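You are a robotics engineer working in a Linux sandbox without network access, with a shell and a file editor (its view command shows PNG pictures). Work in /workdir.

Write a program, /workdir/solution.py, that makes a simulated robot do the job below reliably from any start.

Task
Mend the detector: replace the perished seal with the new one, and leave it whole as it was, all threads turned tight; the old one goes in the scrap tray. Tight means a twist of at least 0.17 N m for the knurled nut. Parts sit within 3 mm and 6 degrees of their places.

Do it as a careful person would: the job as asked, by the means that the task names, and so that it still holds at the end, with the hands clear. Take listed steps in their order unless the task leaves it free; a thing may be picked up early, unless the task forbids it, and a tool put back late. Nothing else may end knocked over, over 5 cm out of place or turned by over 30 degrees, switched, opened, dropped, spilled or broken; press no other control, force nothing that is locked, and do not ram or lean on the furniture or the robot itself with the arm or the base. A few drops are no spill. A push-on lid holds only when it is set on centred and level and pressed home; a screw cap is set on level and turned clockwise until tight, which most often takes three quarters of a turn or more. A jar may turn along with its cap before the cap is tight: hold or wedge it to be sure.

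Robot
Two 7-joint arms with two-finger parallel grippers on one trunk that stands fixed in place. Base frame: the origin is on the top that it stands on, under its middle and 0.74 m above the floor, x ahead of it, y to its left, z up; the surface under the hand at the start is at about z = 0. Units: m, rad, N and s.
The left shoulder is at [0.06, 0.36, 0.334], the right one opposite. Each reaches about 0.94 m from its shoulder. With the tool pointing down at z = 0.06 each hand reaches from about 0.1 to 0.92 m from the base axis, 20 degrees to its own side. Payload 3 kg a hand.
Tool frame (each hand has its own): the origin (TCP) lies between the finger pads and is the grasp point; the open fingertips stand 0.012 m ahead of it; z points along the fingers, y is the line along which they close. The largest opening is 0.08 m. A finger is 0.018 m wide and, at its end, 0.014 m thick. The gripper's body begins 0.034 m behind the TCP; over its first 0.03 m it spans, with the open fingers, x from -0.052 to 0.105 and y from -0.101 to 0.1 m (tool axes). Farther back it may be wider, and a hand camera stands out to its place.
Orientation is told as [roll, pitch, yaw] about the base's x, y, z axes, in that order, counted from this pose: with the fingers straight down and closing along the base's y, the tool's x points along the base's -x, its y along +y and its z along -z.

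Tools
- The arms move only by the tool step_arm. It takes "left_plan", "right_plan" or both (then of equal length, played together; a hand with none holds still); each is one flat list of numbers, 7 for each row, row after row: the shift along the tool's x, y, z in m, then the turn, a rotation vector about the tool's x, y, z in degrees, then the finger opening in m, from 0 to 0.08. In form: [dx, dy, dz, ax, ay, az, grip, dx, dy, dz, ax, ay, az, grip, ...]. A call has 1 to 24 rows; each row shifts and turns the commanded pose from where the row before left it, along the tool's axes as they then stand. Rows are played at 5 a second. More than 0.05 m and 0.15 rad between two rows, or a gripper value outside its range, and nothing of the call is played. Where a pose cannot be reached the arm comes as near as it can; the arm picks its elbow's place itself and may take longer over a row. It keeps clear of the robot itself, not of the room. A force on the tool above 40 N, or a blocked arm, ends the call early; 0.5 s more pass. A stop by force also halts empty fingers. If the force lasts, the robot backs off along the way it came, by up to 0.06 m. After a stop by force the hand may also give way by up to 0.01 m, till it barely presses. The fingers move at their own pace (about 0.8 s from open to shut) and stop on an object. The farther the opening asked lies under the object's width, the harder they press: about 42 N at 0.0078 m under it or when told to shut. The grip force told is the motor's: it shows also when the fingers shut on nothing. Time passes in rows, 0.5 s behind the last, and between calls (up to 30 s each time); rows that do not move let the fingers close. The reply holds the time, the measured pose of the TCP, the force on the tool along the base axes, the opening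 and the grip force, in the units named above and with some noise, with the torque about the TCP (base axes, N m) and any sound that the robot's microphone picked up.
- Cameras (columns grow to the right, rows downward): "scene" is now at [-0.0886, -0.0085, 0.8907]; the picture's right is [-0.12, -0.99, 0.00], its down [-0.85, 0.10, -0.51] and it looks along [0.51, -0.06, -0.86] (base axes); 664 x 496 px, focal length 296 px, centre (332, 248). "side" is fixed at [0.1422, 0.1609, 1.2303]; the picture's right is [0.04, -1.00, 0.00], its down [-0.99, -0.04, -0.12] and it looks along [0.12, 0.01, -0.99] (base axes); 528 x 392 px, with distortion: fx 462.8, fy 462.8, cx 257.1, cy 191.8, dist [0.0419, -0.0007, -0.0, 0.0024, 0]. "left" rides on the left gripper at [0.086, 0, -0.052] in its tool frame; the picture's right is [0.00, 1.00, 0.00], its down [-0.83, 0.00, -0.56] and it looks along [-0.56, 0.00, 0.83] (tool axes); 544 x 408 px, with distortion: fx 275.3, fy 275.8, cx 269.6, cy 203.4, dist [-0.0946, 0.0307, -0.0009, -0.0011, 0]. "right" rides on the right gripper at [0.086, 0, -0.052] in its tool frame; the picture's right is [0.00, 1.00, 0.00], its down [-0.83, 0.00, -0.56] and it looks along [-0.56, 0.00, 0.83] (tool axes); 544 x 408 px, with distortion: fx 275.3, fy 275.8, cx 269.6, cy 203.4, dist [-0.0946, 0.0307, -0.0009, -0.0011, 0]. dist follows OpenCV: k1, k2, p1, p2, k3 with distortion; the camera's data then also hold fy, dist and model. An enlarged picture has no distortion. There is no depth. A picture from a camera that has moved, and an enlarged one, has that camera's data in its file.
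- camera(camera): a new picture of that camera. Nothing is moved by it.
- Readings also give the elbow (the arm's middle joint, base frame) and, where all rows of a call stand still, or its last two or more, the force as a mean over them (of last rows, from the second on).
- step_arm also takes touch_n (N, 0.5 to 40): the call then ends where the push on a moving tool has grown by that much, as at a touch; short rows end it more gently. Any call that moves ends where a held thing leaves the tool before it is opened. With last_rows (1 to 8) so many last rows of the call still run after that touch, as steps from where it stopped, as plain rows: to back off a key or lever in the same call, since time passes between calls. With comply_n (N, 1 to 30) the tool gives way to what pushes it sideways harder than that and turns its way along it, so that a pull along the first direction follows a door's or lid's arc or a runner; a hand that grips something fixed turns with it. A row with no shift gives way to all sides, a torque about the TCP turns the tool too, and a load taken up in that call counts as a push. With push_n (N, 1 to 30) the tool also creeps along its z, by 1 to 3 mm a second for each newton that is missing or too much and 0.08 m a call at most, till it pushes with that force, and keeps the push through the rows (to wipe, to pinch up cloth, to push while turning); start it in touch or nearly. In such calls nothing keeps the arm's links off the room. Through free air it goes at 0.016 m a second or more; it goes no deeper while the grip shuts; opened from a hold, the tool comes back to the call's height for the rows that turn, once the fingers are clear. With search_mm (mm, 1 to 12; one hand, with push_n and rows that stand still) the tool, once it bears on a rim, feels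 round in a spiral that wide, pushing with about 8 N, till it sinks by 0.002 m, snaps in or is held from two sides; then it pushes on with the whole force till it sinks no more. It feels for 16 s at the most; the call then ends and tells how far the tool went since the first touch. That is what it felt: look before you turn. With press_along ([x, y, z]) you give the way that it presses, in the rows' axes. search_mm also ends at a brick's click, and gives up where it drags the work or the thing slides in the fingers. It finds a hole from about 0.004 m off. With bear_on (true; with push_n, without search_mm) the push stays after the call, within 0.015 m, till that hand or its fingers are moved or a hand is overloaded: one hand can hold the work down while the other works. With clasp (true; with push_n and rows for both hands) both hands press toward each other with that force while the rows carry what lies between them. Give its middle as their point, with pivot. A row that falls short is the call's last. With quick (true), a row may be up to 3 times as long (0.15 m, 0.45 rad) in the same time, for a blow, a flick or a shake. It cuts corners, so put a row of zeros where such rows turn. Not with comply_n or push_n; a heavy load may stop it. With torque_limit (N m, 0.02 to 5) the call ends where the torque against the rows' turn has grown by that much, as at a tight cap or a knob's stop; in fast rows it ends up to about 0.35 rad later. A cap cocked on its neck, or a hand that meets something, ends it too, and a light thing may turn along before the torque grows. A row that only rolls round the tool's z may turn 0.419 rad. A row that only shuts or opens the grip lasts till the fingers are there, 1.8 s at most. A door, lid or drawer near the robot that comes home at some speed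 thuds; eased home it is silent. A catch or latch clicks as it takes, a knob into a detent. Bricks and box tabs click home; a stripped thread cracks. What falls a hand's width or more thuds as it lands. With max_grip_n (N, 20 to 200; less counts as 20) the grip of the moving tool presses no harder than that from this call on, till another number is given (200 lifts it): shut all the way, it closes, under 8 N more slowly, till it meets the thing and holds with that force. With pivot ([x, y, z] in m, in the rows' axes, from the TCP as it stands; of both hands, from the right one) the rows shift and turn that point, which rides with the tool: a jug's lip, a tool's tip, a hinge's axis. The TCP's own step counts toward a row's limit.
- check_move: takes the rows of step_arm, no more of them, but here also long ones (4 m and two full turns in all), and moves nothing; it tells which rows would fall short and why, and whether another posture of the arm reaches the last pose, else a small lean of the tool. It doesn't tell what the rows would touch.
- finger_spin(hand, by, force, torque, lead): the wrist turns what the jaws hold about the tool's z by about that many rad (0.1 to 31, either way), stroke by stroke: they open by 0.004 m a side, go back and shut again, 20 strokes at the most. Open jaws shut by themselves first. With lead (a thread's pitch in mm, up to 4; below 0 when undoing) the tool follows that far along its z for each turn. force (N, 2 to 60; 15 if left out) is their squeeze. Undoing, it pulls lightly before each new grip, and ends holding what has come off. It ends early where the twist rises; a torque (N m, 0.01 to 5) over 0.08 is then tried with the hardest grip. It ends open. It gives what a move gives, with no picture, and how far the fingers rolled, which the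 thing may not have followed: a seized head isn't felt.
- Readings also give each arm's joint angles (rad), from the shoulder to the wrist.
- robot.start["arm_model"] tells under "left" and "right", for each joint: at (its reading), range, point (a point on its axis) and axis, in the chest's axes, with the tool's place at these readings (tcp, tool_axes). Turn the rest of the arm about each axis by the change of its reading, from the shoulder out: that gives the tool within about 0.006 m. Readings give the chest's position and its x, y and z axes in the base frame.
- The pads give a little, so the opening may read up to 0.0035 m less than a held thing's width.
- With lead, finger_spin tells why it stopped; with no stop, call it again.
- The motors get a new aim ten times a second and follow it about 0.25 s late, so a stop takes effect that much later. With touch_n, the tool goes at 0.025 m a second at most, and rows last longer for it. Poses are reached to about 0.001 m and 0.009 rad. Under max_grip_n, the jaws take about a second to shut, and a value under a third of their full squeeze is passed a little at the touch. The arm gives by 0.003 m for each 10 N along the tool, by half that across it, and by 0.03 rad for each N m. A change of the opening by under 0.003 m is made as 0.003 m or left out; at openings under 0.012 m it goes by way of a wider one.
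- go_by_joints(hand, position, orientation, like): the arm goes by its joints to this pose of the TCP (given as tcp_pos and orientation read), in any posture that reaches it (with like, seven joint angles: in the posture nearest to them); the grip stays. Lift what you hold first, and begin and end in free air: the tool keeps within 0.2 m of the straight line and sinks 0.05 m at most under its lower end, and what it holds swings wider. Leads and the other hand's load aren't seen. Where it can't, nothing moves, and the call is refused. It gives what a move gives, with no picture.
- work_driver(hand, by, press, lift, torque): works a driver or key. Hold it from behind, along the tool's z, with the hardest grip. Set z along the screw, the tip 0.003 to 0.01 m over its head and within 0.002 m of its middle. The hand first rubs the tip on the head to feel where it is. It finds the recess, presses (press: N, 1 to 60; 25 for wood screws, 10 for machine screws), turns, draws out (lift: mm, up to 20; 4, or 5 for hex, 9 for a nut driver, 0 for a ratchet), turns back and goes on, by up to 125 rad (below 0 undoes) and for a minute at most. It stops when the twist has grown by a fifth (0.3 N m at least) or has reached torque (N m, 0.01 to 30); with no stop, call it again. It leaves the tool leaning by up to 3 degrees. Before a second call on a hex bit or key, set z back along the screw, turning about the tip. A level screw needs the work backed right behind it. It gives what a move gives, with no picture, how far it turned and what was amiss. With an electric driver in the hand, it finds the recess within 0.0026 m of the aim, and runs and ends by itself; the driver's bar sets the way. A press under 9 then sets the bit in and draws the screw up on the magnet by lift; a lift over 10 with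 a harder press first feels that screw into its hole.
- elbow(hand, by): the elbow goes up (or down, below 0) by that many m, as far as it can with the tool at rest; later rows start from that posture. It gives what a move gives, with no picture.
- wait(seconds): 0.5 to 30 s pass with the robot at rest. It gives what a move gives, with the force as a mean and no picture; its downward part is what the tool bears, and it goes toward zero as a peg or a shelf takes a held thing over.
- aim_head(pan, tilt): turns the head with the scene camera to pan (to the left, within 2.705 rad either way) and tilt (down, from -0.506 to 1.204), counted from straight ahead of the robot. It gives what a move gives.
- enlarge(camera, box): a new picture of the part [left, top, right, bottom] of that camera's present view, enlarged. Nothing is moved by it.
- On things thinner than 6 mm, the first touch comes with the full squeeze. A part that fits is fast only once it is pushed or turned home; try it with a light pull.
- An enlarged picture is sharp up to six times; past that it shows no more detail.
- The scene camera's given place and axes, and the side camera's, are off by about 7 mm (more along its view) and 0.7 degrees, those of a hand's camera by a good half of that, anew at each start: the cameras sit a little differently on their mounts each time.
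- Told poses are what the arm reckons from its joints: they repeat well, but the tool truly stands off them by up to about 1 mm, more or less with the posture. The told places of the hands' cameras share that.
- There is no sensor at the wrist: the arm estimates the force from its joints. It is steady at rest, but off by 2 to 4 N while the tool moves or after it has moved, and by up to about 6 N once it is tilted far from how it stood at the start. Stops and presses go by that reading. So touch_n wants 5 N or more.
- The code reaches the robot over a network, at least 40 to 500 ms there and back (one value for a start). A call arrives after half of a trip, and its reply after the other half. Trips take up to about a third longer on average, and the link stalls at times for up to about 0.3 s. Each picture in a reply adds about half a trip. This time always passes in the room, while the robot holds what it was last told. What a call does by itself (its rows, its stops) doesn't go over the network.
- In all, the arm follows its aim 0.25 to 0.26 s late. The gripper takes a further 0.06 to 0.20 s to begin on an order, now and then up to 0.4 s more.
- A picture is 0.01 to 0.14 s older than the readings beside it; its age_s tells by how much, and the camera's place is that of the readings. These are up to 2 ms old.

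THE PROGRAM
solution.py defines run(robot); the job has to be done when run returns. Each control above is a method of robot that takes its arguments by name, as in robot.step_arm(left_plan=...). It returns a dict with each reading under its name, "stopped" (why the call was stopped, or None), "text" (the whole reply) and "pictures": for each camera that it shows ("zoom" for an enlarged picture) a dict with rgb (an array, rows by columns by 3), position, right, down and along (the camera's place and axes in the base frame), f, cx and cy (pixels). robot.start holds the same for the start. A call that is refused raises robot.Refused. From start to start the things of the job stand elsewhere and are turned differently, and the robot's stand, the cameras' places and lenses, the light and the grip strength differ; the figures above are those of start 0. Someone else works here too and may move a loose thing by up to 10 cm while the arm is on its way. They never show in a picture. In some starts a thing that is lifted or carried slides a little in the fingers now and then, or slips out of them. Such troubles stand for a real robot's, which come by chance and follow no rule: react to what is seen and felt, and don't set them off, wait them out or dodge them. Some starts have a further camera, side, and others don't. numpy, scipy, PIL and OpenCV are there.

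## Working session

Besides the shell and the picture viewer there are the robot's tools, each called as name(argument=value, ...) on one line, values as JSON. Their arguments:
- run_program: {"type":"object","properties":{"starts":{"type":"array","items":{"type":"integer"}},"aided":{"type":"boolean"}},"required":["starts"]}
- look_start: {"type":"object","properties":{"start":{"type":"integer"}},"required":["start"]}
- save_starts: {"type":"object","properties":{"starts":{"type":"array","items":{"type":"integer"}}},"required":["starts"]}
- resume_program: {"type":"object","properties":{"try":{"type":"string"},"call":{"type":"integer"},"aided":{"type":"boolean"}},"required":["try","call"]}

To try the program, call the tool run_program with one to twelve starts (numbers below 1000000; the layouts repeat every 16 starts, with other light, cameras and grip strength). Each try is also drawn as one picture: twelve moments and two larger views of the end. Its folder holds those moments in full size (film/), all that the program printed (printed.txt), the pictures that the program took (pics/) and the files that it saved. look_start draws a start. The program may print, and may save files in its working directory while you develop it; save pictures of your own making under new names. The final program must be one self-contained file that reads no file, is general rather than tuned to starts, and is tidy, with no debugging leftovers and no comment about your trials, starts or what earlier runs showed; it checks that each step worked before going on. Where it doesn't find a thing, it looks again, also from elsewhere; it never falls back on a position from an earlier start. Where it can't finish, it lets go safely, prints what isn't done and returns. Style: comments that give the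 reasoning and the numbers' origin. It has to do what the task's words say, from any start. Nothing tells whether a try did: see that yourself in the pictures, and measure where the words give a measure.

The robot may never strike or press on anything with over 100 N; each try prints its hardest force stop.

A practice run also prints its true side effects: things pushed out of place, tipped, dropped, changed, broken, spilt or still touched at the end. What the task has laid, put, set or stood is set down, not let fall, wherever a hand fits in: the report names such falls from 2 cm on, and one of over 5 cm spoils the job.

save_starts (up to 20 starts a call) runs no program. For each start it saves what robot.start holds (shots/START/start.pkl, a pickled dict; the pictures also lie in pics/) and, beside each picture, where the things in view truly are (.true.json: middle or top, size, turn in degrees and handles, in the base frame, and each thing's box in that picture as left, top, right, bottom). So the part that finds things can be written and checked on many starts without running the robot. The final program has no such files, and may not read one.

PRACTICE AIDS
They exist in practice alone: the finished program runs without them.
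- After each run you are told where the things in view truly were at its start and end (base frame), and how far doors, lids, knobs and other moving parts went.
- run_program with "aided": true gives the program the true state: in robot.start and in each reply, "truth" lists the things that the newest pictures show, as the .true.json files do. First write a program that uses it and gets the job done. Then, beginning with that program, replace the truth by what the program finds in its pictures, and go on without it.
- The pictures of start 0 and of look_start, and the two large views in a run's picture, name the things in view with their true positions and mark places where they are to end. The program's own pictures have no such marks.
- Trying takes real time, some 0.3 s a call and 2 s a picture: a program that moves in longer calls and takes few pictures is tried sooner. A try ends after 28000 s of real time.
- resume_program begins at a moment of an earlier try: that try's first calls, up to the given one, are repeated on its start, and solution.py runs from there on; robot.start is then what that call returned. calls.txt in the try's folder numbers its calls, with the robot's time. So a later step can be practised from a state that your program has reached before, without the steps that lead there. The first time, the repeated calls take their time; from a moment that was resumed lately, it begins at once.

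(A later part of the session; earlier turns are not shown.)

View /tmp/m0.png

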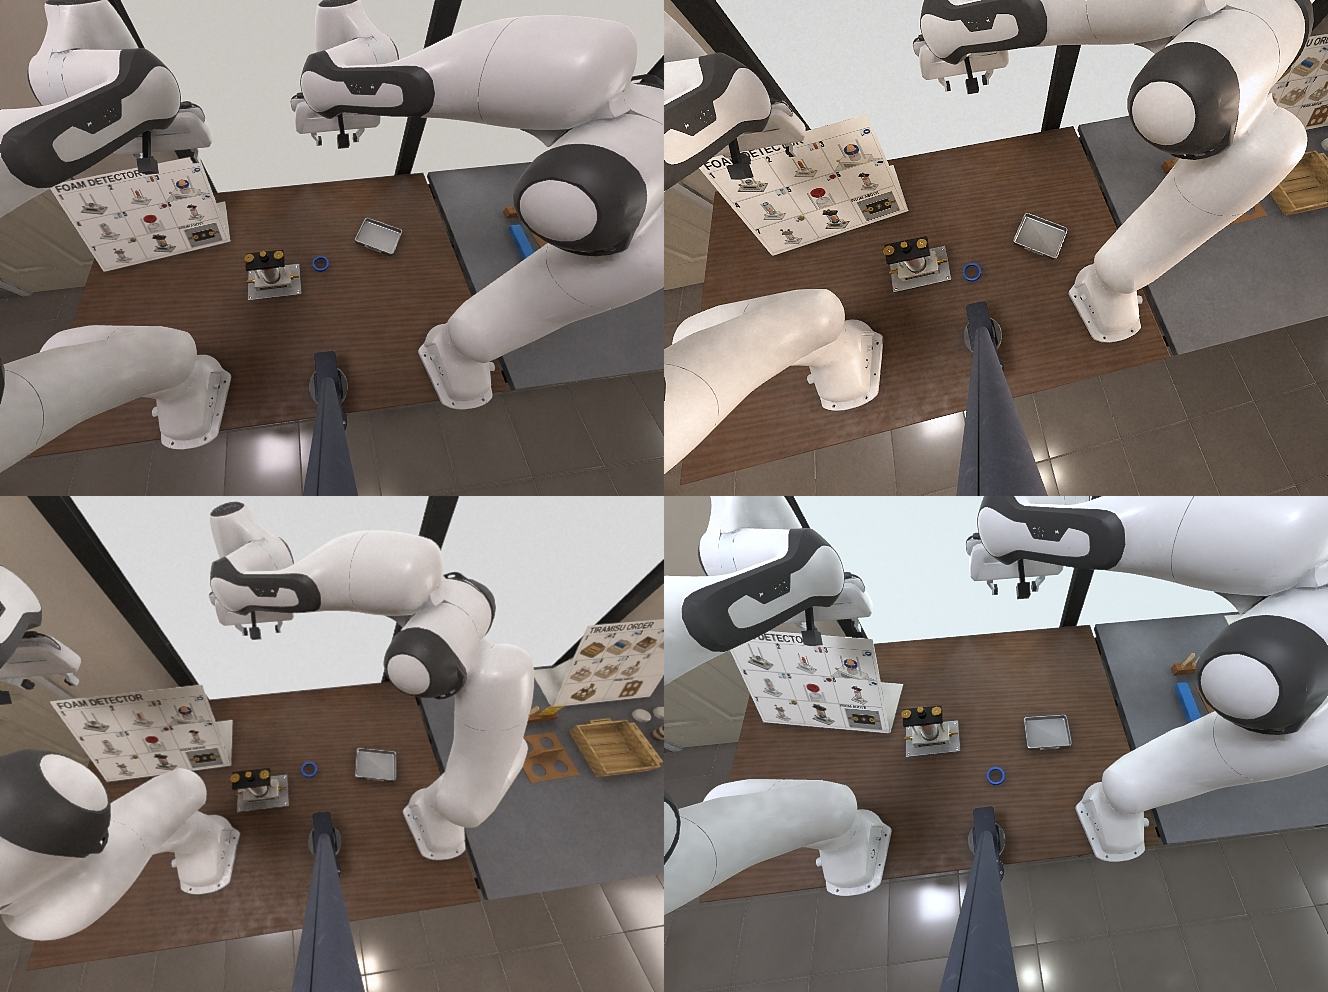

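View /tmp/m3.png

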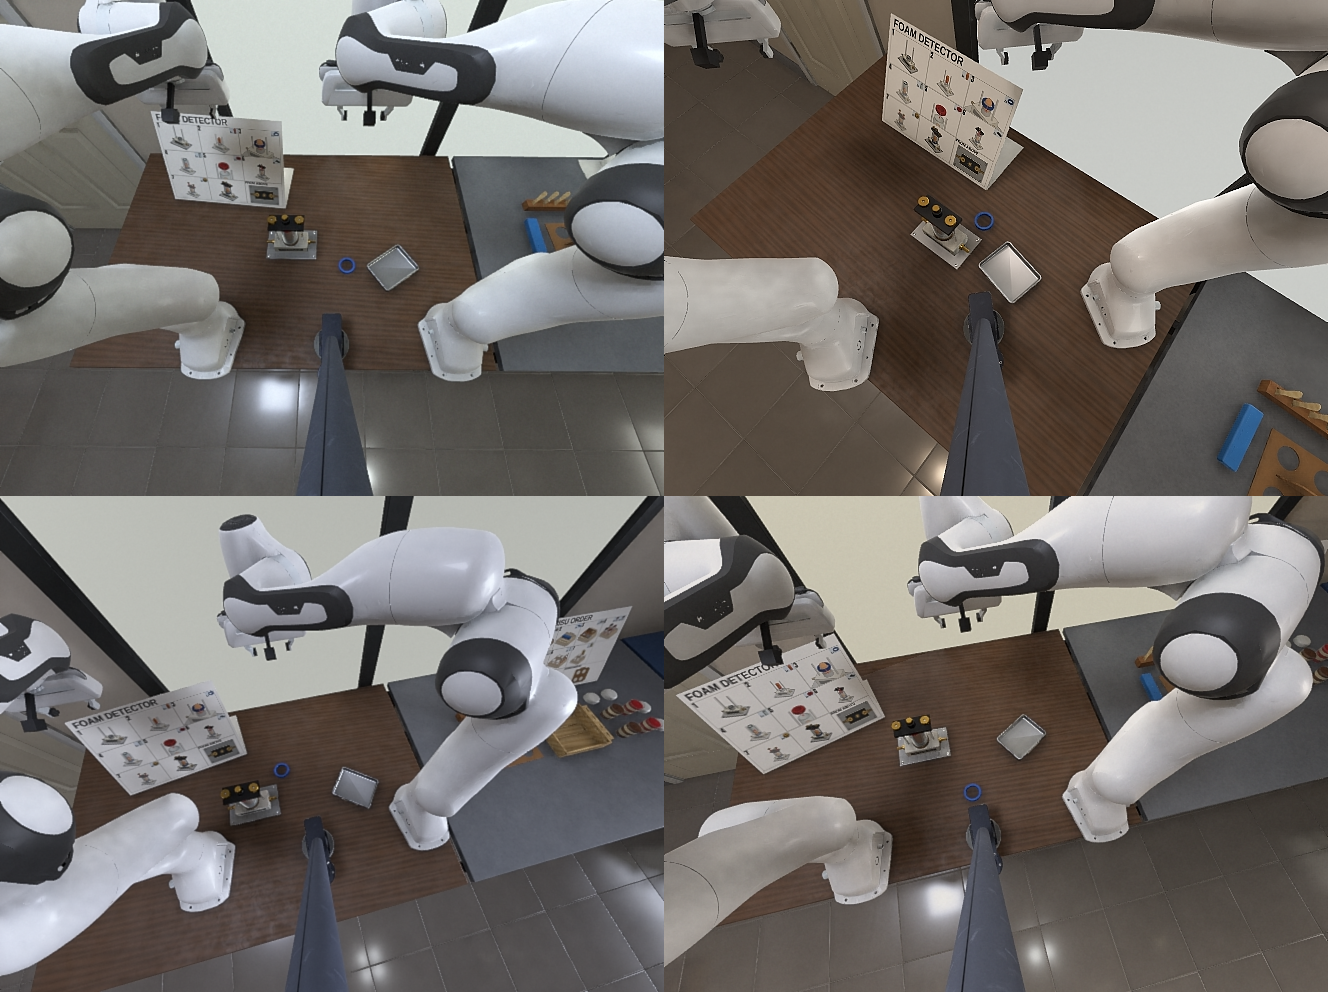

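```bash
cd /workdir; cat > solution.py <<'E'
import numpy as np
from scipy.spatial.transform import Rotation as Rot
R0=np.diag([-1.,1,-1])
def pose(r,h):
    return np.array(r[h+'_tcp_pos']), Rot.from_euler('xyz',r[h+'_orientation']).as_matrix()@R0
def move(robot,r,h,p,R,grip=0.08):
    p0,Rc=pose(r,h)
    rv=Rot.from_matrix(Rc.T@R).as_rotvec()
    n=int(max(np.linalg.norm(p-p0)/0.04,np.linalg.norm(rv)/0.13))+1
    rows=[]
    for i in range(n):
        rows.append(list(Rc.T@(p-p0)/n)+list(np.degrees(rv/n))+[grip])
        Rc=Rc@Rot.from_rotvec(rv/n).as_matrix()
    for i in range(0,n,24):
        r=robot.step_arm(**{h+'_plan':[float(x) for row in rows[i:i+24] for x in row]})
    print(r['text'], list(r.get('pictures',{})))
    return r
def ori(r,p,y): return Rot.from_euler('xyz',[r,p,y],degrees=True).as_matrix()@R0
def run(robot):
    print([a for a in dir(robot) if not a.startswith('_')])
    r=robot.start
    r=move(robot,r,'left',np.array([0.45,0.50,0.36]),ori(0,-20,0))
    r=robot.camera(camera='left'); print(r['text'])
    for box in ([100,20,300,170],[250,20,450,170],[100,130,300,280],[250,130,450,280]):
        r2=robot.enlarge(camera='left',box=box); print(r2['text'], {k:v for k,v in r2['pictures']['zoom'].items() if k!='rgb'},r2['pictures']['zoom']['rgb'].shape)
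    r=robot.wait(seconds=0.5)
    r=move(robot,r,'left',np.array([0.30,0.50,0.45]),ori(0,0,0))
    r=robot.camera(camera='scene')
    for box in ([50,155,150,230],[130,155,230,230],[70,205,170,280],[140,195,240,270],[235,240,315,305]):
        r2=robot.enlarge(camera='scene',box=box); print(r2['text'])
    r=robot.wait(seconds=0.5)
    r=move(robot,r,'left',np.array([0.30,0.14,0.30]),ori(0,0,0))
    r=robot.camera(camera='left')
    r=robot.wait(seconds=0.5)
    r=move(robot,r,'left',np.array([0.24,0.14,0.22]),ori(0,-20,0))
    r=robot.camera(camera='left')
    r2=robot.enlarge(camera='left',box=[140,60,400,255])
E
```

```text
(no output)
```

run_program(starts=[0], aided=true)

```text
start 0: the program ran to its end; ended at 13 s after 21 calls; force stops 0; side effects: none; picture: runs/002_start0/film.png
truly, at the start (base frame, m): detector float middle [0.335, 0.14, 0.073], turned -90.0 degrees; seal middle [0.379, -0.017, 0.006], turned -127.0 degrees; sight tube middle [0.335, 0.14, 0.094], turned -90.0 degrees; vent head middle [0.335, 0.14, 0.164], turned -90.0 degrees; knurled nut middle [0.335, 0.181, 0.163], turned -90.0 degrees; knurled nut middle [0.335, 0.099, 0.163], turned -90.0 degrees; perished seal middle [0.335, 0.14, 0.048], turned -90.0 degrees; scrap tray top [0.459, -0.23, 0.004], turned -122.0 degrees; scrap tray middle [0.459, -0.23, 0.011], turned -122.0 degrees; leaflet middle [0.572, 0.515, 0.133], turned -81.0 degrees
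truly, at the end (base frame, m): detector float middle [0.335, 0.14, 0.073], turned -90.0 degrees; seal middle [0.379, -0.017, 0.006], turned -127.0 degrees; sight tube middle [0.335, 0.14, 0.094], turned -90.0 degrees; top gasket middle [0.335, 0.14, 0.135], turned -90.0 degrees; vent head middle [0.335, 0.14, 0.164], turned -90.0 degrees; knurled nut middle [0.335, 0.181, 0.163], turned -90.0 degrees; knurled nut middle [0.335, 0.099, 0.163], turned -90.0 degrees; perished seal middle [0.335, 0.14, 0.048], turned -90.0 degrees; scrap tray top [0.459, -0.23, 0.004], turned -122.0 degrees; scrap tray middle [0.459, -0.23, 0.011], turned -122.0 degrees
-0.1489, 0.346, 0.5839]
right_tcp_pos: [0.5228, -0.0898, 0.3904]
right_orientation: [0.0, 0.0, 0.002]
right_force: [0.1, 0.3, -0.3]
right_moment: [0.02, -0.07, -0.1]
right_grip_width: 0.08
right_grip_force: 0.0
right_joint angles: [0.445, -0.073, 0.082, 2.002, 0.007, 1.213, 0.522]
right_elbow: [0.11, -0.329, 0.6551]
left joints allow a turn about the tool's z of: [4.363, -3.84]
chest position: [0.0, 0.0001, 0.3341]
chest axes: [[1.0, 0.0001, -0.0001], [-0.0001, 1.0, 0.0], [0.0001, 0.0, 1.0]]
head pan, tilt: [-0.119, 1.03] []
6.61 times; it has an f, cx and cy of its own
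6.61 times; it has an f, cx and cy of its own
6.61 times; it has an f, cx and cy of its own
6.61 times; it has an f, cx and cy of its own
7.63 times; it has an f, cx and cy of its own
time_s: 9.9
left_tcp_pos: [0.2983, 0.1396, 0.2994]
left_orientation: [0.005, 0.002, -0.002]
left_force: [0.2, 0.8, 1.1]
left_moment: [-0.19, 0.11, 0.02]
left_grip_width: 0.08
left_grip_force: 0.0
left_joint angles: [0.195, -0.78, 0.536, 2.768, 0.407, 1.119, 0.405]
left_elbow: [-0.117, 0.352, 0.6088]
right_tcp_pos: [0.5228, -0.0898, 0.3904]
right_orientation: [0.0, 0.0, 0.002]
right_force: [0.1, 0.2, -0.6]
right_moment: [-0.03, -0.1, -0.17]
right_grip_width: 0.08
right_grip_force: 0.0
right_joint angles: [0.445, -0.073, 0.082, 2.002, 0.007, 1.213, 0.522]
right_elbow: [0.11, -0.329, 0.6551]
left joints allow a turn about the tool's z of: [5.236, -2.094]
chest position: [0.0, 0.0001, 0.3341]
chest axes: [[1.0, 0.0, 0.0], [0.0, 1.0, 0.0], [0.0, 0.0, 1.0]]
head pan, tilt: [-0.119, 1.03] []
time_s: 12.7
left_tcp_pos: [0.2428, 0.1393, 0.2228]
left_orientation: [0.0, -0.343, 0.0]
left_force: [-0.1, 0.5, 0.4]
left_moment: [-0.13, -0.02, -0.01]
left_grip_width: 0.08
left_grip_force: 0.1
left_joint angles: [0.087, -1.724, 1.344, 3.035, 1.295, 1.41, 0.194]
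left_elbow: [-0.261, 0.308, 0.304]
left hand out of reach, approached as far as the arm can: row 3 (row 3: joint 2, 4 at its end (1 is at the shoulder); short by 0.004 m and 0.017 rad)
right_tcp_pos: [0.5228, -0.0899, 0.3904]
right_orientation: [0.0, 0.0, 0.002]
right_force: [-0.6, 0.3, 0.2]
right_moment: [-0.08, 0.08, 0.02]
right_grip_width: 0.08
right_grip_force: 0.2
right_joint angles: [0.445, -0.073, 0.082, 2.002, 0.005, 1.213, 0.522]
right_elbow: [0.11, -0.329, 0.6551]
left joints allow a turn about the tool's z of: [3.84, -1.745]
chest position: [0.0, 0.0001, 0.3341]
chest axes: [[1.0, 0.0, 0.0], [0.0, 1.0, 0.0], [0.0, 0.0, 1.0]]
head pan, tilt: [-0.119, 1.03] []
```

```bash
cd /workdir; ls runs/* runs/002_start0/pics; cat runs/002_start0/calls.txt; head -c 2500 runs/002_start0/printed.txt; python3 -c "
from PIL import Image
import glob
for f in sorted(glob.glob('runs/002_start0/pics/*.png')): print(f,Image.open(f).size)"
```

```text
runs/002_start0:
calls.txt
film
film.png
pics
printed.txt
solution.py

runs/002_start0/pics:
000_left.json
000_left.png
000_right.json
000_right.png
000_scene.json
000_scene.png
000_side.json
000_side.png
002_left.json
002_left.png
003_zoom.json
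003_zoom.png
004_zoom.json
004_zoom.png
005_zoom.json
005_zoom.png
006_zoom.json
006_zoom.png
010_scene.json
010_scene.png
011_zoom.json
011_zoom.png
012_zoom.json
012_zoom.png
013_zoom.json
013_zoom.png
014_zoom.json
014_zoom.png
015_zoom.json
015_zoom.png
018_left.json
018_left.png
022_left.json
022_left.png
023_zoom.json
023_zoom.png
1 1.8 s step_arm
2 1.9 s camera
3 2.0 s enlarge
4 2.2 s enlarge
5 2.4 s enlarge
6 2.5 s enlarge
7 3.6 s wait
8 5.3 s step_arm
9 5.4 s camera
10 5.5 s enlarge
11 5.7 s enlarge
12 5.8 s enlarge
13 6.0 s enlarge
14 6.2 s enlarge
15 7.3 s wait
16 9.9 s step_arm
17 10.0 s camera
18 11.2 s wait
19 12.7 s step_arm
20 12.8 s camera
21 13.0 s enlarge
['Refused', 'start']
time_s: 1.8
left_tcp_pos: [0.4499, 0.4999, 0.3602]
left_orientation: [-0.004, -0.347, -0.003]
left_force: [1.3, 2.0, 0.3]
left_moment: [-0.15, 0.21, -0.21]
left_grip_width: 0.08
left_grip_force: 0.0
left_joint angles: [-0.03, -0.635, -0.342, 2.676, -0.12, 0.749, -0.271]
left_elbow: [-0.0658, 0.3842, 0.6339]
right_tcp_pos: [0.5228, -0.0899, 0.3904]
right_orientation: [0.0, 0.0, 0.002]
right_force: [-0.2, 0.2, -0.4]
right_moment: [-0.03, 0.04, -0.13]
right_grip_width: 0.08
right_grip_force: 0.0
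right_joint angles: [0.445, -0.073, 0.082, 2.002, 0.007, 1.211, 0.522]
right_elbow: [0.11, -0.329, 0.6551]
left joints allow a turn about the tool's z of: [4.014, -3.142]
chest position: [0.0, 0.0001, 0.3341]
chest axes: [[1.0, 0.0001, -0.0001], [-0.0001, 1.0, 0.0], [0.0001, 0.0, 1.0]]
head pan, tilt: [-0.119, 1.03] []
taken
2.55 times; it has an f, cx and cy of its own {'position': array([0.3506, 0.4997, 0.3797]), 'right': array([ 0.0013,  1.    , -0.0022]), 'down': array([0.5882, 0.0009, 0.8087]), 'along': array([ 0.8087, -0.0023, -0.5882]), 'f': 701.4, 'cx': 460.5, 'cy': 494.8, 'age_s': 0.044} (410, 544, 3)
2.53 times; it has an f, cx and cy of its own {'position': array([0.3507, 0.4997, 0.3797]), 'right': array([ 0.0011,  1.    , -0.0018]), 'down': array([5.881e-01, 8.000e-04, 8.088e-01]), 'along': array([ 0.8088, -0.0019, -0.5881]), 'f': 696.0, 'cx': 53.3, 'cy': 493.9, 'age_s': 0.038} (410, 544, 3)
2.63 times; it has an f, cx and cy of its own {'position': array([0.3507, 0.4996, 0.3797]), 'right': array([ 0.001 ,  1.    , -0.0016]), 'down': array([5.881e-01, 7.000e-04, 8.088e-01]), 'along': array([ 0.8088, -0.0017, -0.5881]), 'f': 723.8, 'cx': 463.1, 'cy': 199.8, 'age_s': 0.055} (410, 544, 3)
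2.60 times; it has an f, cx and cy of its own {'position': array([0.3507, 0.4996, 0.3797]), 'right': array([ 0.001 ,  1.    , -0.0016]), 'down': array([5.880e-01, 7.000e-04, 8.088e-01]), 'along': array([ 0.8088, -0.0017, -0.588 ]), 'f': 717.1, 'cx': 51.3, 'cy': 199.8, 'age_s': 0.048} (410, 544, 3)
time_s: 5.3
left_tcp_pos: [0.3001, 0.5001, 0.4496]
left_orientation: [0.002, -0.005, 0.005]
left_force: [-0.7, 0.8, -1.5]
left_moment: [-0.08, -0.06, -0.09]
left_grip_width: 0.08
left_grip_force: 0.2
left_joint angles: [-0.161, -0.944, -0.239, 2.524, -0.192, 1.541, -0.291]
left_elbow: [-0.1489, 0.346, 0.5839]
right_tcp_pos: [0.5228, -0.0898, 0.3904]
right_orientation: [0.0, 0.0, 0.002]
right_force: [0.1, 0.3, -0.3]
right_moment: [0.02, -0.07, -0.1]
right_grip_wruns/002_start0/pics/000_left.png (544, 408)
runs/002_start0/pics/000_right.png (544, 408)
runs/002_start0/pics/000_scene.png (664, 496)
runs/002_start0/pics/000_side.png (528, 392)
runs/002_start0/pics/002_left.png (544, 408)
runs/002_start0/pics/003_zoom.png (544, 410)
runs/002_start0/pics/004_zoom.png (544, 410)
runs/002_start0/pics/005_zoom.png (544, 410)
runs/002_start0/pics/006_zoom.png (544, 410)
runs/002_start0/pics/010_scene.png (664, 496)
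runs/002_start0/pics/011_zoom.png (664, 496)
runs/002_start0/pics/012_zoom.png (664, 496)
runs/002_start0/pics/013_zoom.png (664, 496)
runs/002_start0/pics/014_zoom.png (664, 496)
runs/002_start0/pics/015_zoom.png (664, 496)
runs/002_start0/pics/018_left.png (544, 408)
runs/002_start0/pics/022_left.png (544, 408)
runs/002_start0/pics/023_zoom.png (544, 410)
```

```bash
cd /workdir; cat > mont.py <<'E'
import sys
from PIL import Image, ImageDraw
import os
def mont(files,out,cols=2,scale=1.0,rot=0,label=True):
    ims=[Image.open(f).convert('RGB') if isinstance(f,str) else f for f in files]
    if rot: ims=[i.rotate(rot) for i in ims]
    ims=[i.resize((int(i.width*scale),int(i.height*scale)),Image.LANCZOS) for i in ims]
    w=max(i.width for i in ims);h=max(i.height for i in ims)
    rows=(len(ims)+cols-1)//cols
    W=Image.new('RGB',(w*cols,h*rows))
    for k,i in enumerate(ims):
        if label and isinstance(files[k],str): ImageDraw.Draw(i).text((3,3),os.path.basename(files[k]),fill=(0,255,0))
        W.paste(i,((k%cols)*w,(k//cols)*h))
    W.save(out)
if __name__=='__main__':
    a=sys.argv[1:]
    mont(a[4:],a[0],int(a[1]),float(a[2]),int(a[3]))
E
P=runs/002_start0/pics; python3 mont.py /tmp/a.png 2 1 0 $P/011_zoom.png $P/012_zoom.png $P/013_zoom.png $P/014_zoom.png;  python3 mont.py /tmp/b.png 2 1 180 $P/006_zoom.png $P/005_zoom.png $P/004_zoom.png $P/003_zoom.png;  python3 mont.py /tmp/c.png 2 1 0 $P/015_zoom.png $P/018_left.png $P/022_left.png $P/023_zoom.png
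```

```text
(no output)
```

View /tmp/a.png

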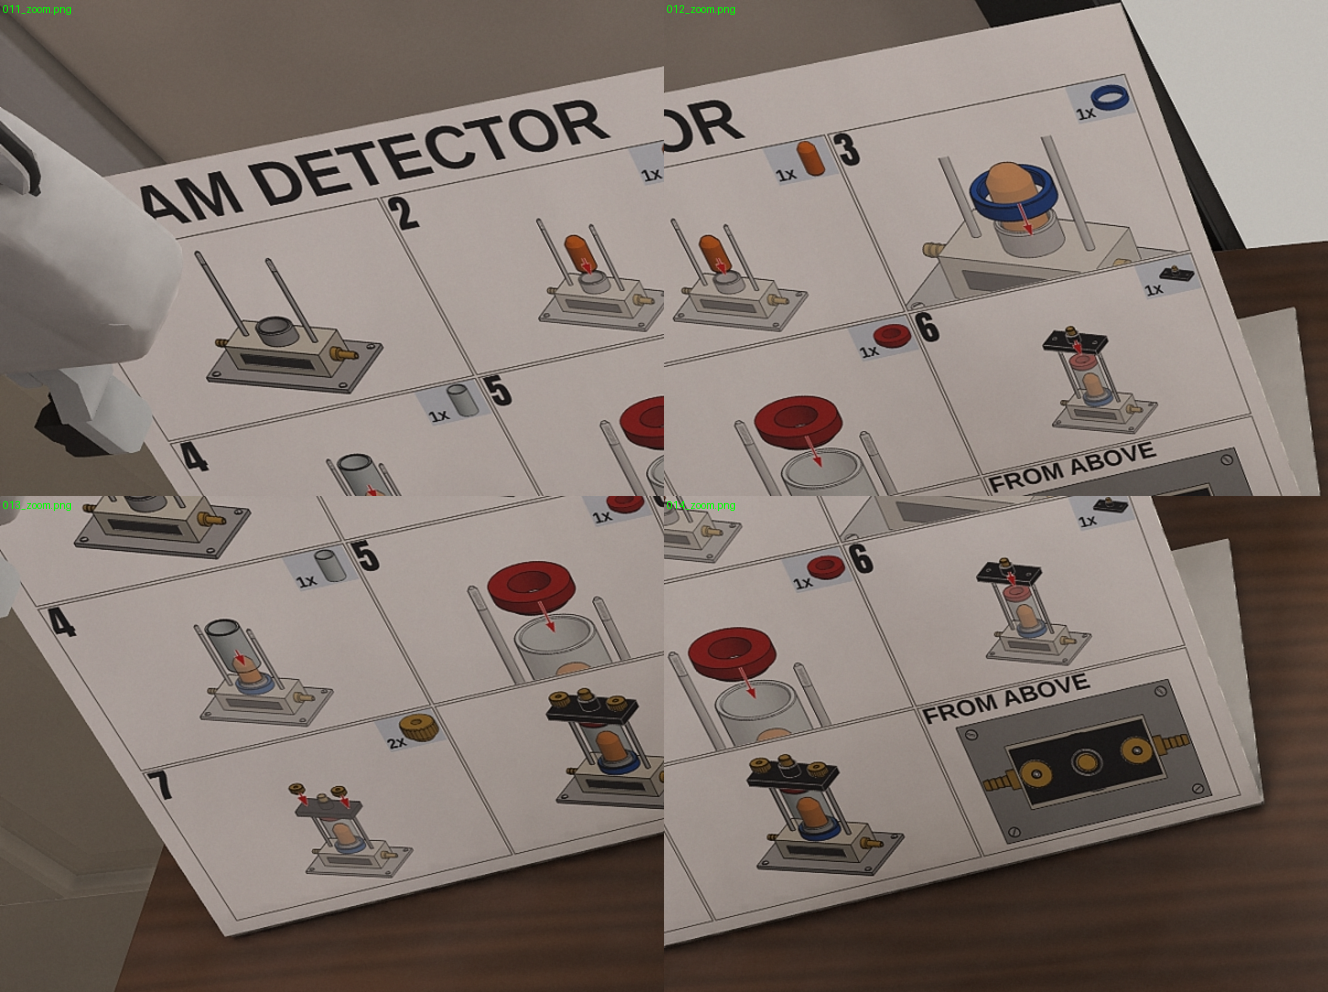

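View /tmp/b.png

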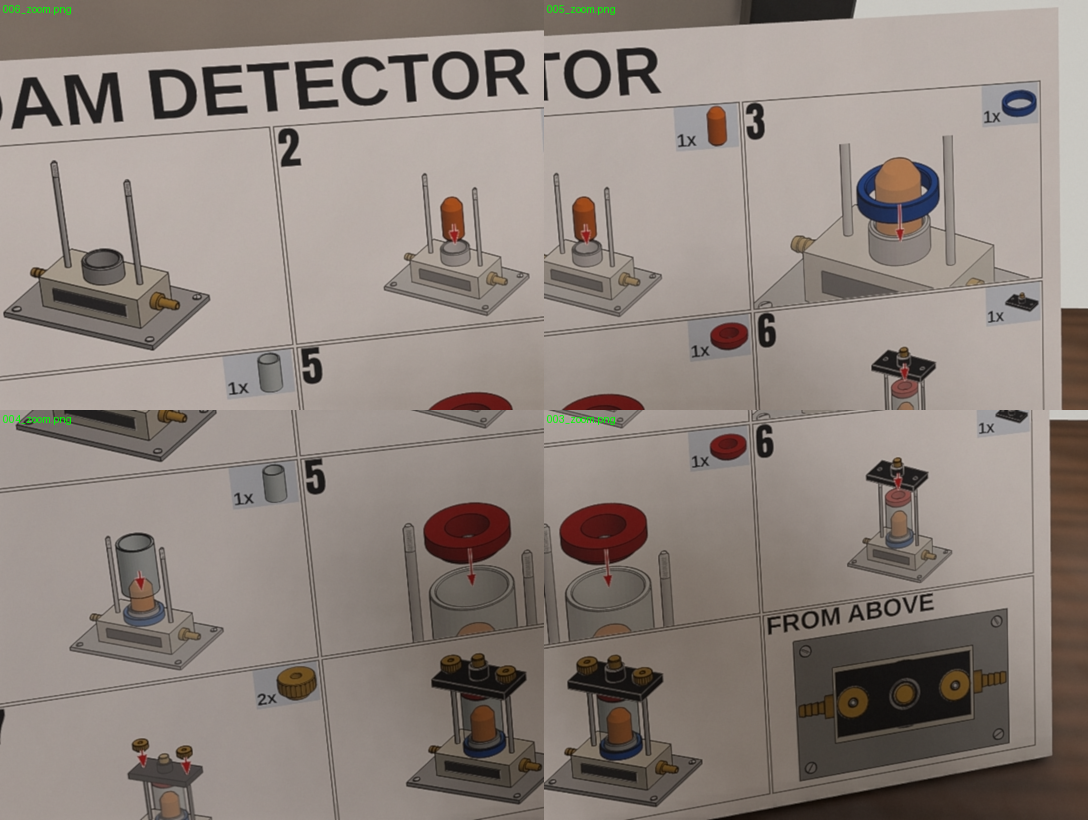

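View /tmp/c.png

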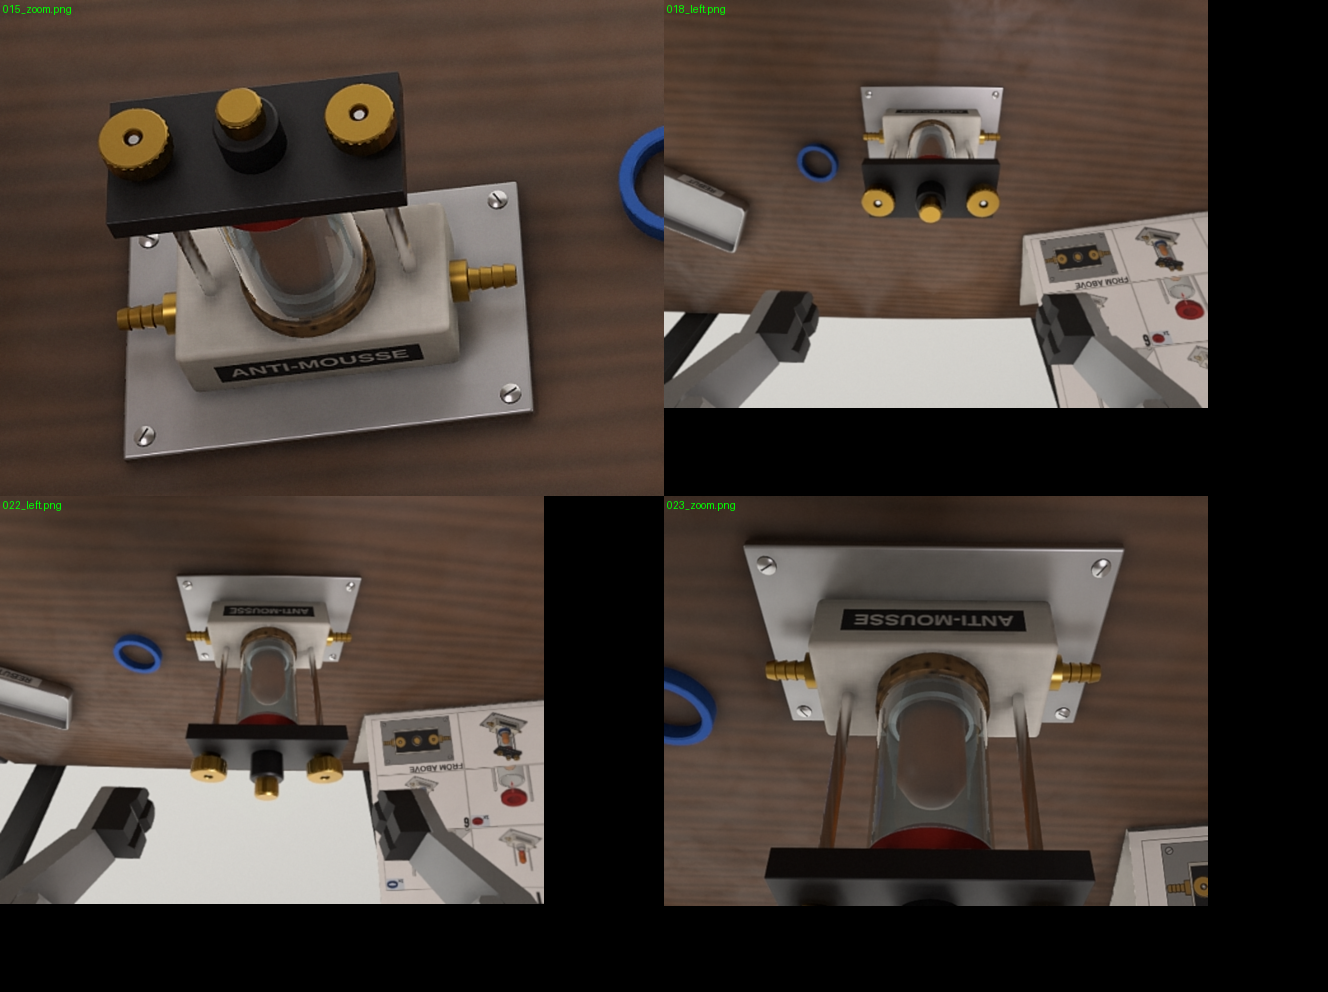

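```bash
mkdir -p /workdir/dev; cd /workdir; cat > dev/lib.py <<'E'
import numpy as np, json, pickle
from scipy.spatial.transform import Rotation as Rot
R0=np.diag([-1.,1,-1])
LOG=open('log.txt','w')
def log(*a):
    print(*a,file=LOG,flush=True)
def ori(r,p,y): return Rot.from_euler('xyz',[r,p,y],degrees=True).as_matrix()@R0
def V(*a): return np.array(a,float)
np.set_printoptions(precision=4,suppress=True,linewidth=200)
class Arm:
    def __init__(s,robot,h):
        s.robot=robot; s.h=h; s.r=robot.start
        if h+'_tcp_pos' not in s.r: s.r=robot.wait(seconds=0.5)
        s.sync(); s.grip=0.08
    def meas(s):
        return np.array(s.r[s.h+'_tcp_pos']), Rot.from_euler('xyz',s.r[s.h+'_orientation']).as_matrix()@R0
    def sync(s): s.p,s.R=s.meas()
    def rep(s,tag=''):
        r=s.r;h=s.h
        extra=[l for l in r['text'].split('\n') if not any(l.startswith(k) for k in ('time_s','left_','right_','chest','head pan','left joints','right joints'))]
        log(f"{tag} t={r['time_s']} p={r[h+'_tcp_pos']} o={np.round(np.degrees(r[h+'_orientation']),1).tolist()} err={np.round((s.meas()[0]-s.p)*1000,1).tolist()} F={r[h+'_force']} M={r[h+'_moment']} w={r[h+'_grip_width']} gf={r[h+'_grip_force']} q={r[h+'_joint angles']}", r['stopped'] or '', extra or '')
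    def rows(s,p,R,grip,step=0.04,astep=0.13):
        Rc=s.R; rv=Rot.from_matrix(Rc.T@R).as_rotvec()
        n=int(max(np.linalg.norm(p-s.p)/step,np.linalg.norm(rv)/astep))+1
        rows=[]
        for i in range(n):
            rows.append(list(Rc.T@(p-s.p)/n)+list(np.degrees(rv/n))+[grip])
            Rc=Rc@Rot.from_rotvec(rv/n).as_matrix()
        return rows
    def play(s,rows,**kw):
        for i in range(0,len(rows),24):
            s.r=s.robot.step_arm(**{s.h+'_plan':[float(x) for row in rows[i:i+24] for x in row]},**kw)
            if s.r['stopped']: break
    def move(s,p=None,R=None,grip=None,step=0.04,astep=0.13,hold=0,tag='move',**kw):
        p=s.p if p is None else np.array(p,float); R=s.R if R is None else R
        if grip is not None: s.grip=grip
        s.play(s.rows(p,R,s.grip,step,astep)+[[0]*6+[s.grip]]*hold,**kw)
        s.p,s.R=p,R
        s.rep(tag)
        if s.r['stopped']: s.sync()
        return s.r
    def by(s,d,**kw): return s.move(s.p+np.array(d),**kw)
    def jaws(s,w,**kw):
        s.grip=w; s.play([[0]*6+[w]],**kw); s.rep('jaws')
    def wait(s,t=0.5):
        s.r=s.robot.wait(seconds=t); s.rep('wait')
    def call(s,name,**kw):
        s.r=getattr(s.robot,name)(hand=s.h,**kw); s.rep(name); s.sync()
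def truth(robot,cam='side',box=None,names=None):
    r=robot.camera(camera=cam) if box is None else robot.enlarge(camera=cam,box=box)
    for t in r.get('truth',[]) if isinstance(r.get('truth',[]),list) else r['truth']['things']:
        if (names is None and t['name'] not in('leaflet','scrap tray')) or (names and t['name'] in names): log('    T',t['name'],t.get('centre'),t.get('size'),t.get('yaw'),t.get('tilt'),t.get('foot_top_z'))
    return r
E
cat > mk.sh <<'E'
#!/bin/bash
cat /workdir/dev/lib.py "$1" > /workdir/solution.py
E
chmod +x mk.sh
cat > dev/e1.py <<'E'
def run(robot):
    L=Arm(robot,'left'); A=Arm(robot,'right')
    L.move(V(0.30,0.62,0.50))
    A.move(V(0.335,0.099,0.26),ori(0,0,90),grip=0.04)
    A.wait()
    truth(robot,'right')
    A.move(V(0.335,0.099,0.17),step=0.02)
    A.wait()
    robot.camera(camera='right')
    A.call('finger_spin',by=-6.3,force=30,lead=-1.0)
    truth(robot,'right',names=['knurled nut'])
    A.call('finger_spin',by=-31,force=20,lead=-1.0)
    truth(robot,'right',names=['knurled nut'])
    robot.enlarge(camera='scene',box=[215,210,335,300])
E
./mk.sh dev/e1.py
```

```text
(no output)
```

run_program(starts=[0], aided=true)

```text
start 0: the program ran to its end; ended at 133 s after 12 calls; force stops 0; side effects: none; picture: runs/003_start0/film.png
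truly, at the start (base frame, m): detector float middle [0.335, 0.14, 0.073], turned -90.0 degrees; seal middle [0.379, -0.017, 0.006], turned -127.0 degrees; sight tube middle [0.335, 0.14, 0.094], turned -90.0 degrees; vent head middle [0.335, 0.14, 0.164], turned -90.0 degrees; knurled nut middle [0.335, 0.181, 0.163], turned -90.0 degrees; knurled nut middle [0.335, 0.099, 0.163], turned -90.0 degrees; perished seal middle [0.335, 0.14, 0.048], turned -90.0 degrees; scrap tray top [0.459, -0.23, 0.004], turned -122.0 degrees; scrap tray middle [0.459, -0.23, 0.011], turned -122.0 degrees; leaflet middle [0.572, 0.515, 0.133], turned -81.0 degrees
truly, at the end (base frame, m): detector float middle [0.335, 0.14, 0.073], turned -90.0 degrees; seal middle [0.379, -0.017, 0.006], turned -127.0 degrees; sight tube middle [0.335, 0.14, 0.094], turned -90.0 degrees; top gasket middle [0.336, 0.141, 0.136], turned -90.0 degrees; vent head middle [0.336, 0.141, 0.164], turned -90.0 degrees; knurled nut middle [0.335, 0.181, 0.163], turned -90.0 degrees; knurled nut middle [0.335, 0.099, 0.165], turned -94.0 degrees; perished seal middle [0.335, 0.14, 0.048], turned -90.0 degrees; scrap tray top [0.459, -0.23, 0.004], turned -122.0 degrees; scrap tray middle [0.459, -0.23, 0.011], turned -122.0 degrees
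```

```bash
cd /workdir; R=$(ls -d runs/* | tail -1); ls $R $R/pics; cat $R/log.txt
```

```text
runs/003_start0:
calls.txt
film
film.png
log.txt
pics
printed.txt
solution.py

runs/003_start0/pics:
000_left.json
000_left.png
000_right.json
000_right.png
000_scene.json
000_scene.png
000_side.json
000_side.png
005_right.json
005_right.png
008_right.json
008_right.png
011_right.json
011_right.png
014_right.json
014_right.png
015_zoom.json
015_zoom.png
move t=3.3 p=[0.2998, 0.6199, 0.5001] o=[0.0, 0.1, 0.0] err=[-0.2, -0.1, 0.1] F=[-0.5, -0.1, 2.4] M=[-0.09, -0.05, -0.06] w=0.08 gf=0.0 q=[-0.105, -0.749, -0.478, 2.224, -0.319, 1.606, -0.478]  
move t=6.7 p=[0.3348, 0.0992, 0.2601] o=[-0.2, 0.0, 89.9] err=[-0.2, 0.2, 0.1] F=[0.1, 0.1, 1.8] M=[-0.04, -0.09, -0.02] w=0.04 gf=0.1 q=[0.71, 0.049, 0.325, 2.208, -0.024, 0.885, -0.52]  
wait t=7.7 p=[0.3351, 0.0993, 0.2606] o=[-0.2, -0.1, 89.8] err=[0.1, 0.3, 0.6] F=[-0.5, 0.2, 2.3] M=[-0.07, -0.11, -0.07] w=0.04 gf=0.0 q=[0.709, 0.049, 0.325, 2.208, -0.023, 0.885, -0.52]  
    T detector float [0.335, 0.14, 0.073] [0.03, 0.03, 0.062] -90.0 0 [0.042, 0.104]
    T seal [0.379, -0.017, 0.006] [0.054, 0.054, 0.012] -127.0 0 [0.0, 0.012]
    T sight tube [0.335, 0.14, 0.094] [0.05, 0.05, 0.08] -90.0 0 [0.054, 0.134]
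    T vent head [0.335, 0.14, 0.164] [0.108, 0.052, 0.042] -90.0 0 [0.143, 0.185]
    T knurled nut [0.335, 0.181, 0.163] [0.025, 0.025, 0.016] -90.0 0 [0.155, 0.171]
    T knurled nut [0.335, 0.099, 0.163] [0.025, 0.025, 0.016] -90.0 0 [0.155, 0.171]
    T perished seal [0.335, 0.14, 0.048] [0.054, 0.054, 0.012] -90.0 0 [0.042, 0.054]
move t=9.5 p=[0.335, 0.0995, 0.1699] o=[-0.2, 0.0, 89.8] err=[0.0, 0.5, -0.1] F=[-0.4, -1.0, 2.0] M=[0.12, 0.04, 0.07] w=0.04 gf=0.1 q=[0.717, 0.213, 0.314, 2.269, -0.108, 0.67, -0.459]  
wait t=10.6 p=[0.3352, 0.0994, 0.1703] o=[-0.2, -0.1, 89.8] err=[0.2, 0.4, 0.3] F=[-0.6, -1.0, 1.9] M=[0.12, 0.03, 0.08] w=0.04 gf=0.1 q=[0.716, 0.211, 0.314, 2.271, -0.108, 0.67, -0.459]  
finger_spin t=62.5 p=[0.3343, 0.0995, 0.1718] o=[0.0, -0.4, -89.3] err=[-0.7, 0.5, 1.8] F=[0.0, 1.5, -0.4] M=[-0.08, 0.11, -0.13] w=0.0389 gf=0.0 q=[-0.005, 0.401, 1.044, 2.241, -0.515, 0.764, -3.334]  ['fingers rolled: -6.301', 'strokes: 6']
    T knurled nut [0.335, 0.181, 0.163] [0.025, 0.025, 0.016] -90.0 0 [0.155, 0.171]
    T knurled nut [0.335, 0.099, 0.164] [0.025, 0.025, 0.016] -105.0 0 [0.156, 0.172]
finger_spin t=132.3 p=[0.3343, 0.0994, 0.1722] o=[0.4, -0.3, -79.4] err=[0.0, -0.1, 0.4] F=[1.0, 0.6, 0.9] M=[-0.15, 0.18, -0.02] w=0.0379 gf=0.0 q=[-0.08, 0.459, 1.126, 2.238, -0.611, 0.792, -3.442]  ['fingers rolled: -6.458', 'strokes: 6']
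    T knurled nut [0.335, 0.181, 0.163] [0.025, 0.025, 0.016] -90.0 0 [0.155, 0.171]
    T knurled nut [0.335, 0.099, 0.165] [0.025, 0.025, 0.016] -94.0 0 [0.157, 0.173]
```

```bash
cd /workdir; P=runs/003_start0/pics; python3 mont.py /tmp/a.png 2 1 0 $P/005_right.png $P/008_right.png $P/014_right.png $P/015_zoom.png; ls runs/003_start0/film; python3 -c "
from PIL import Image; print(Image.open('runs/003_start0/film.png').size)"
```

```text
00_0s.png
01_0s.png
02_7s.png
03_7s.png
04_7s.png
05_62s.png
06_62s.png
07_132s.png
08_132s.png
09_132s.png
10_133s.png
11_133s.png
(1280, 1000)
```

View /tmp/a.png

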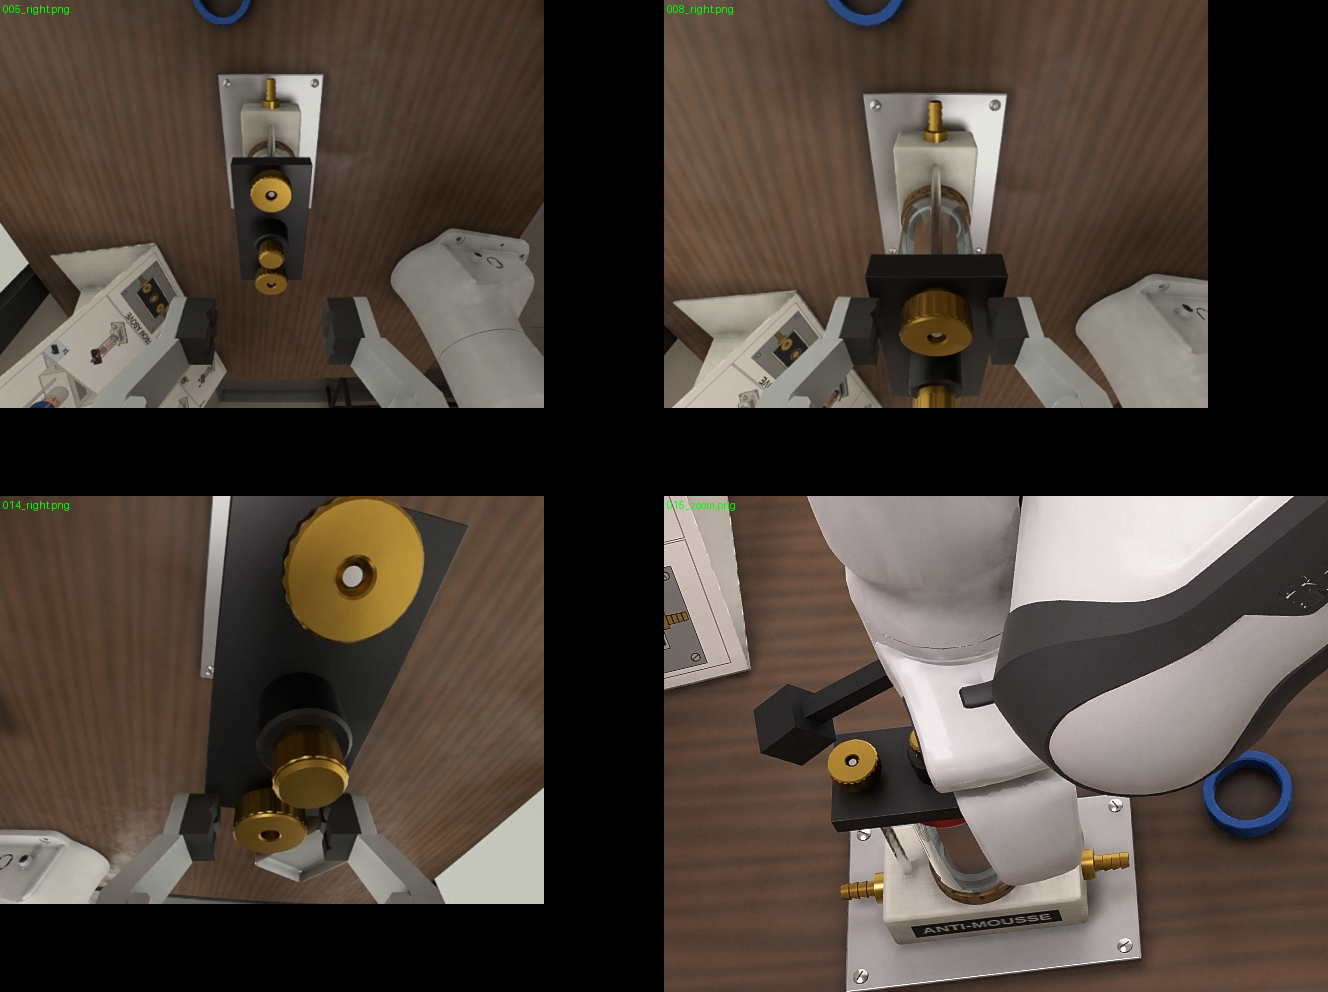

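View /workdir/runs/003_start0/film.png

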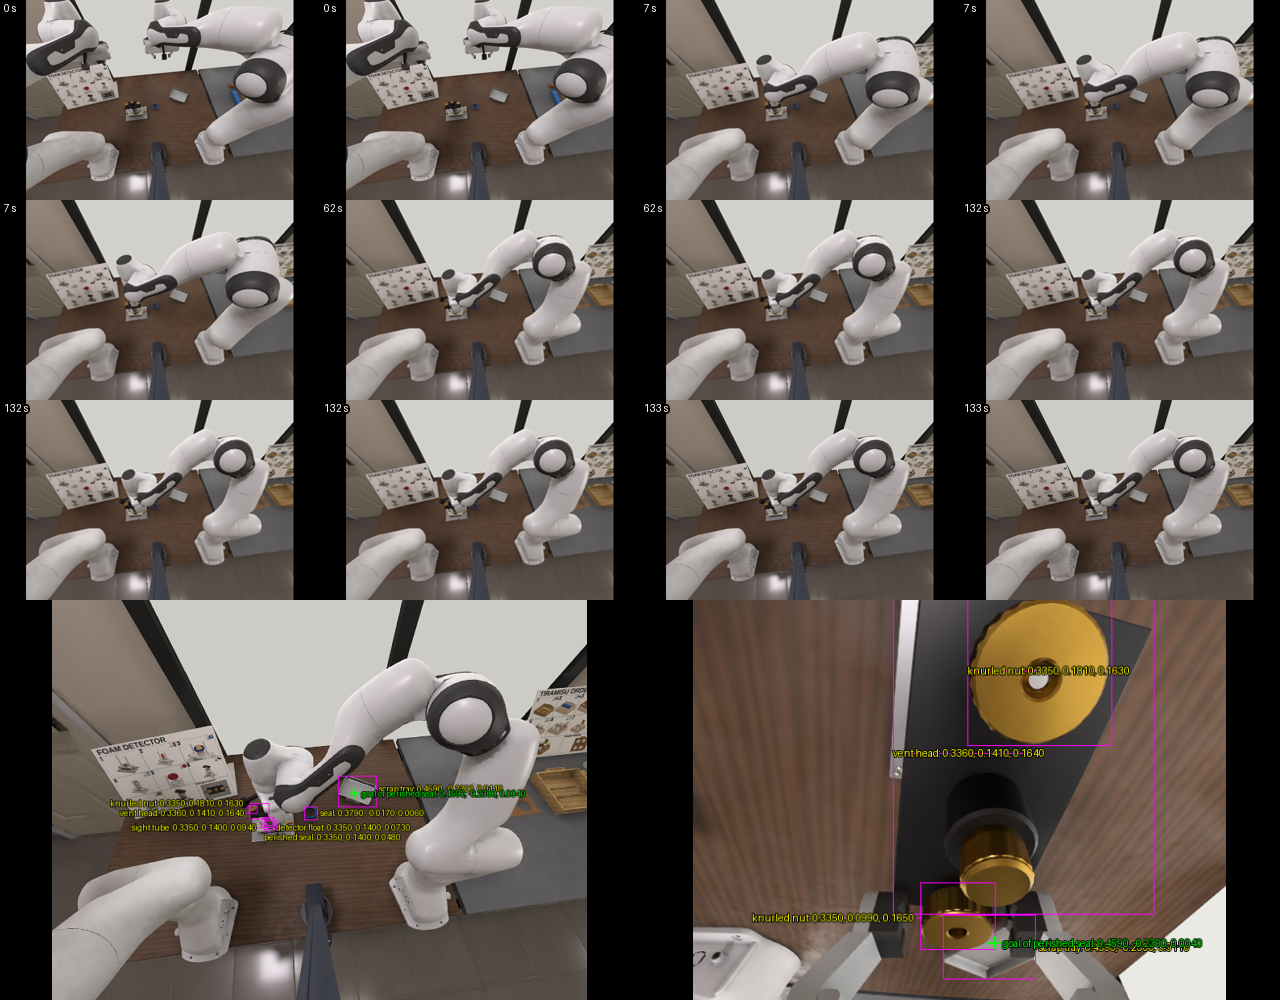

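```bash
cd /workdir; cat >> dev/lib.py <<'E'
def roll_rows(deg,w,per=23.9):
    n=int(np.ceil(abs(deg)/per))
    return [[0,0,0,0,0,deg/n,w]]*n
def roll(A,deg,w,per=23.9,pre=None,post=None,**kw):
    rows=([[0]*6+[pre]] if pre is not None else [])+roll_rows(deg,w,per)+([[0]*6+[post]] if post is not None else [])
    A.play(rows,**kw); A.R=A.R@Rot.from_rotvec([0,0,np.radians(deg)]).as_matrix(); A.grip=w if post is None else post
    A.rep('roll')
    if A.r['stopped']: A.sync()
E
cat > dev/e2.py <<'E'
def run(robot):
    L=Arm(robot,'left'); A=Arm(robot,'right')
    L.move(V(0.30,0.62,0.50))
    A.move(V(0.335,0.099,0.22),ori(0,0,0+40),grip=0.032)
    A.move(V(0.335,0.099,0.171),step=0.02)
    for k in range(10):
        roll(A,-180,0.019,pre=0.019)
        A.by([0,0,0.002],hold=2,tag='pull')
        if k%2: truth(robot,'right',names=['knurled nut','vent head'])
        A.by([0,0,-0.0015])
        roll(A,180,0.030,pre=0.030)
E
./mk.sh dev/e2.py
```

```text
(no output)
```

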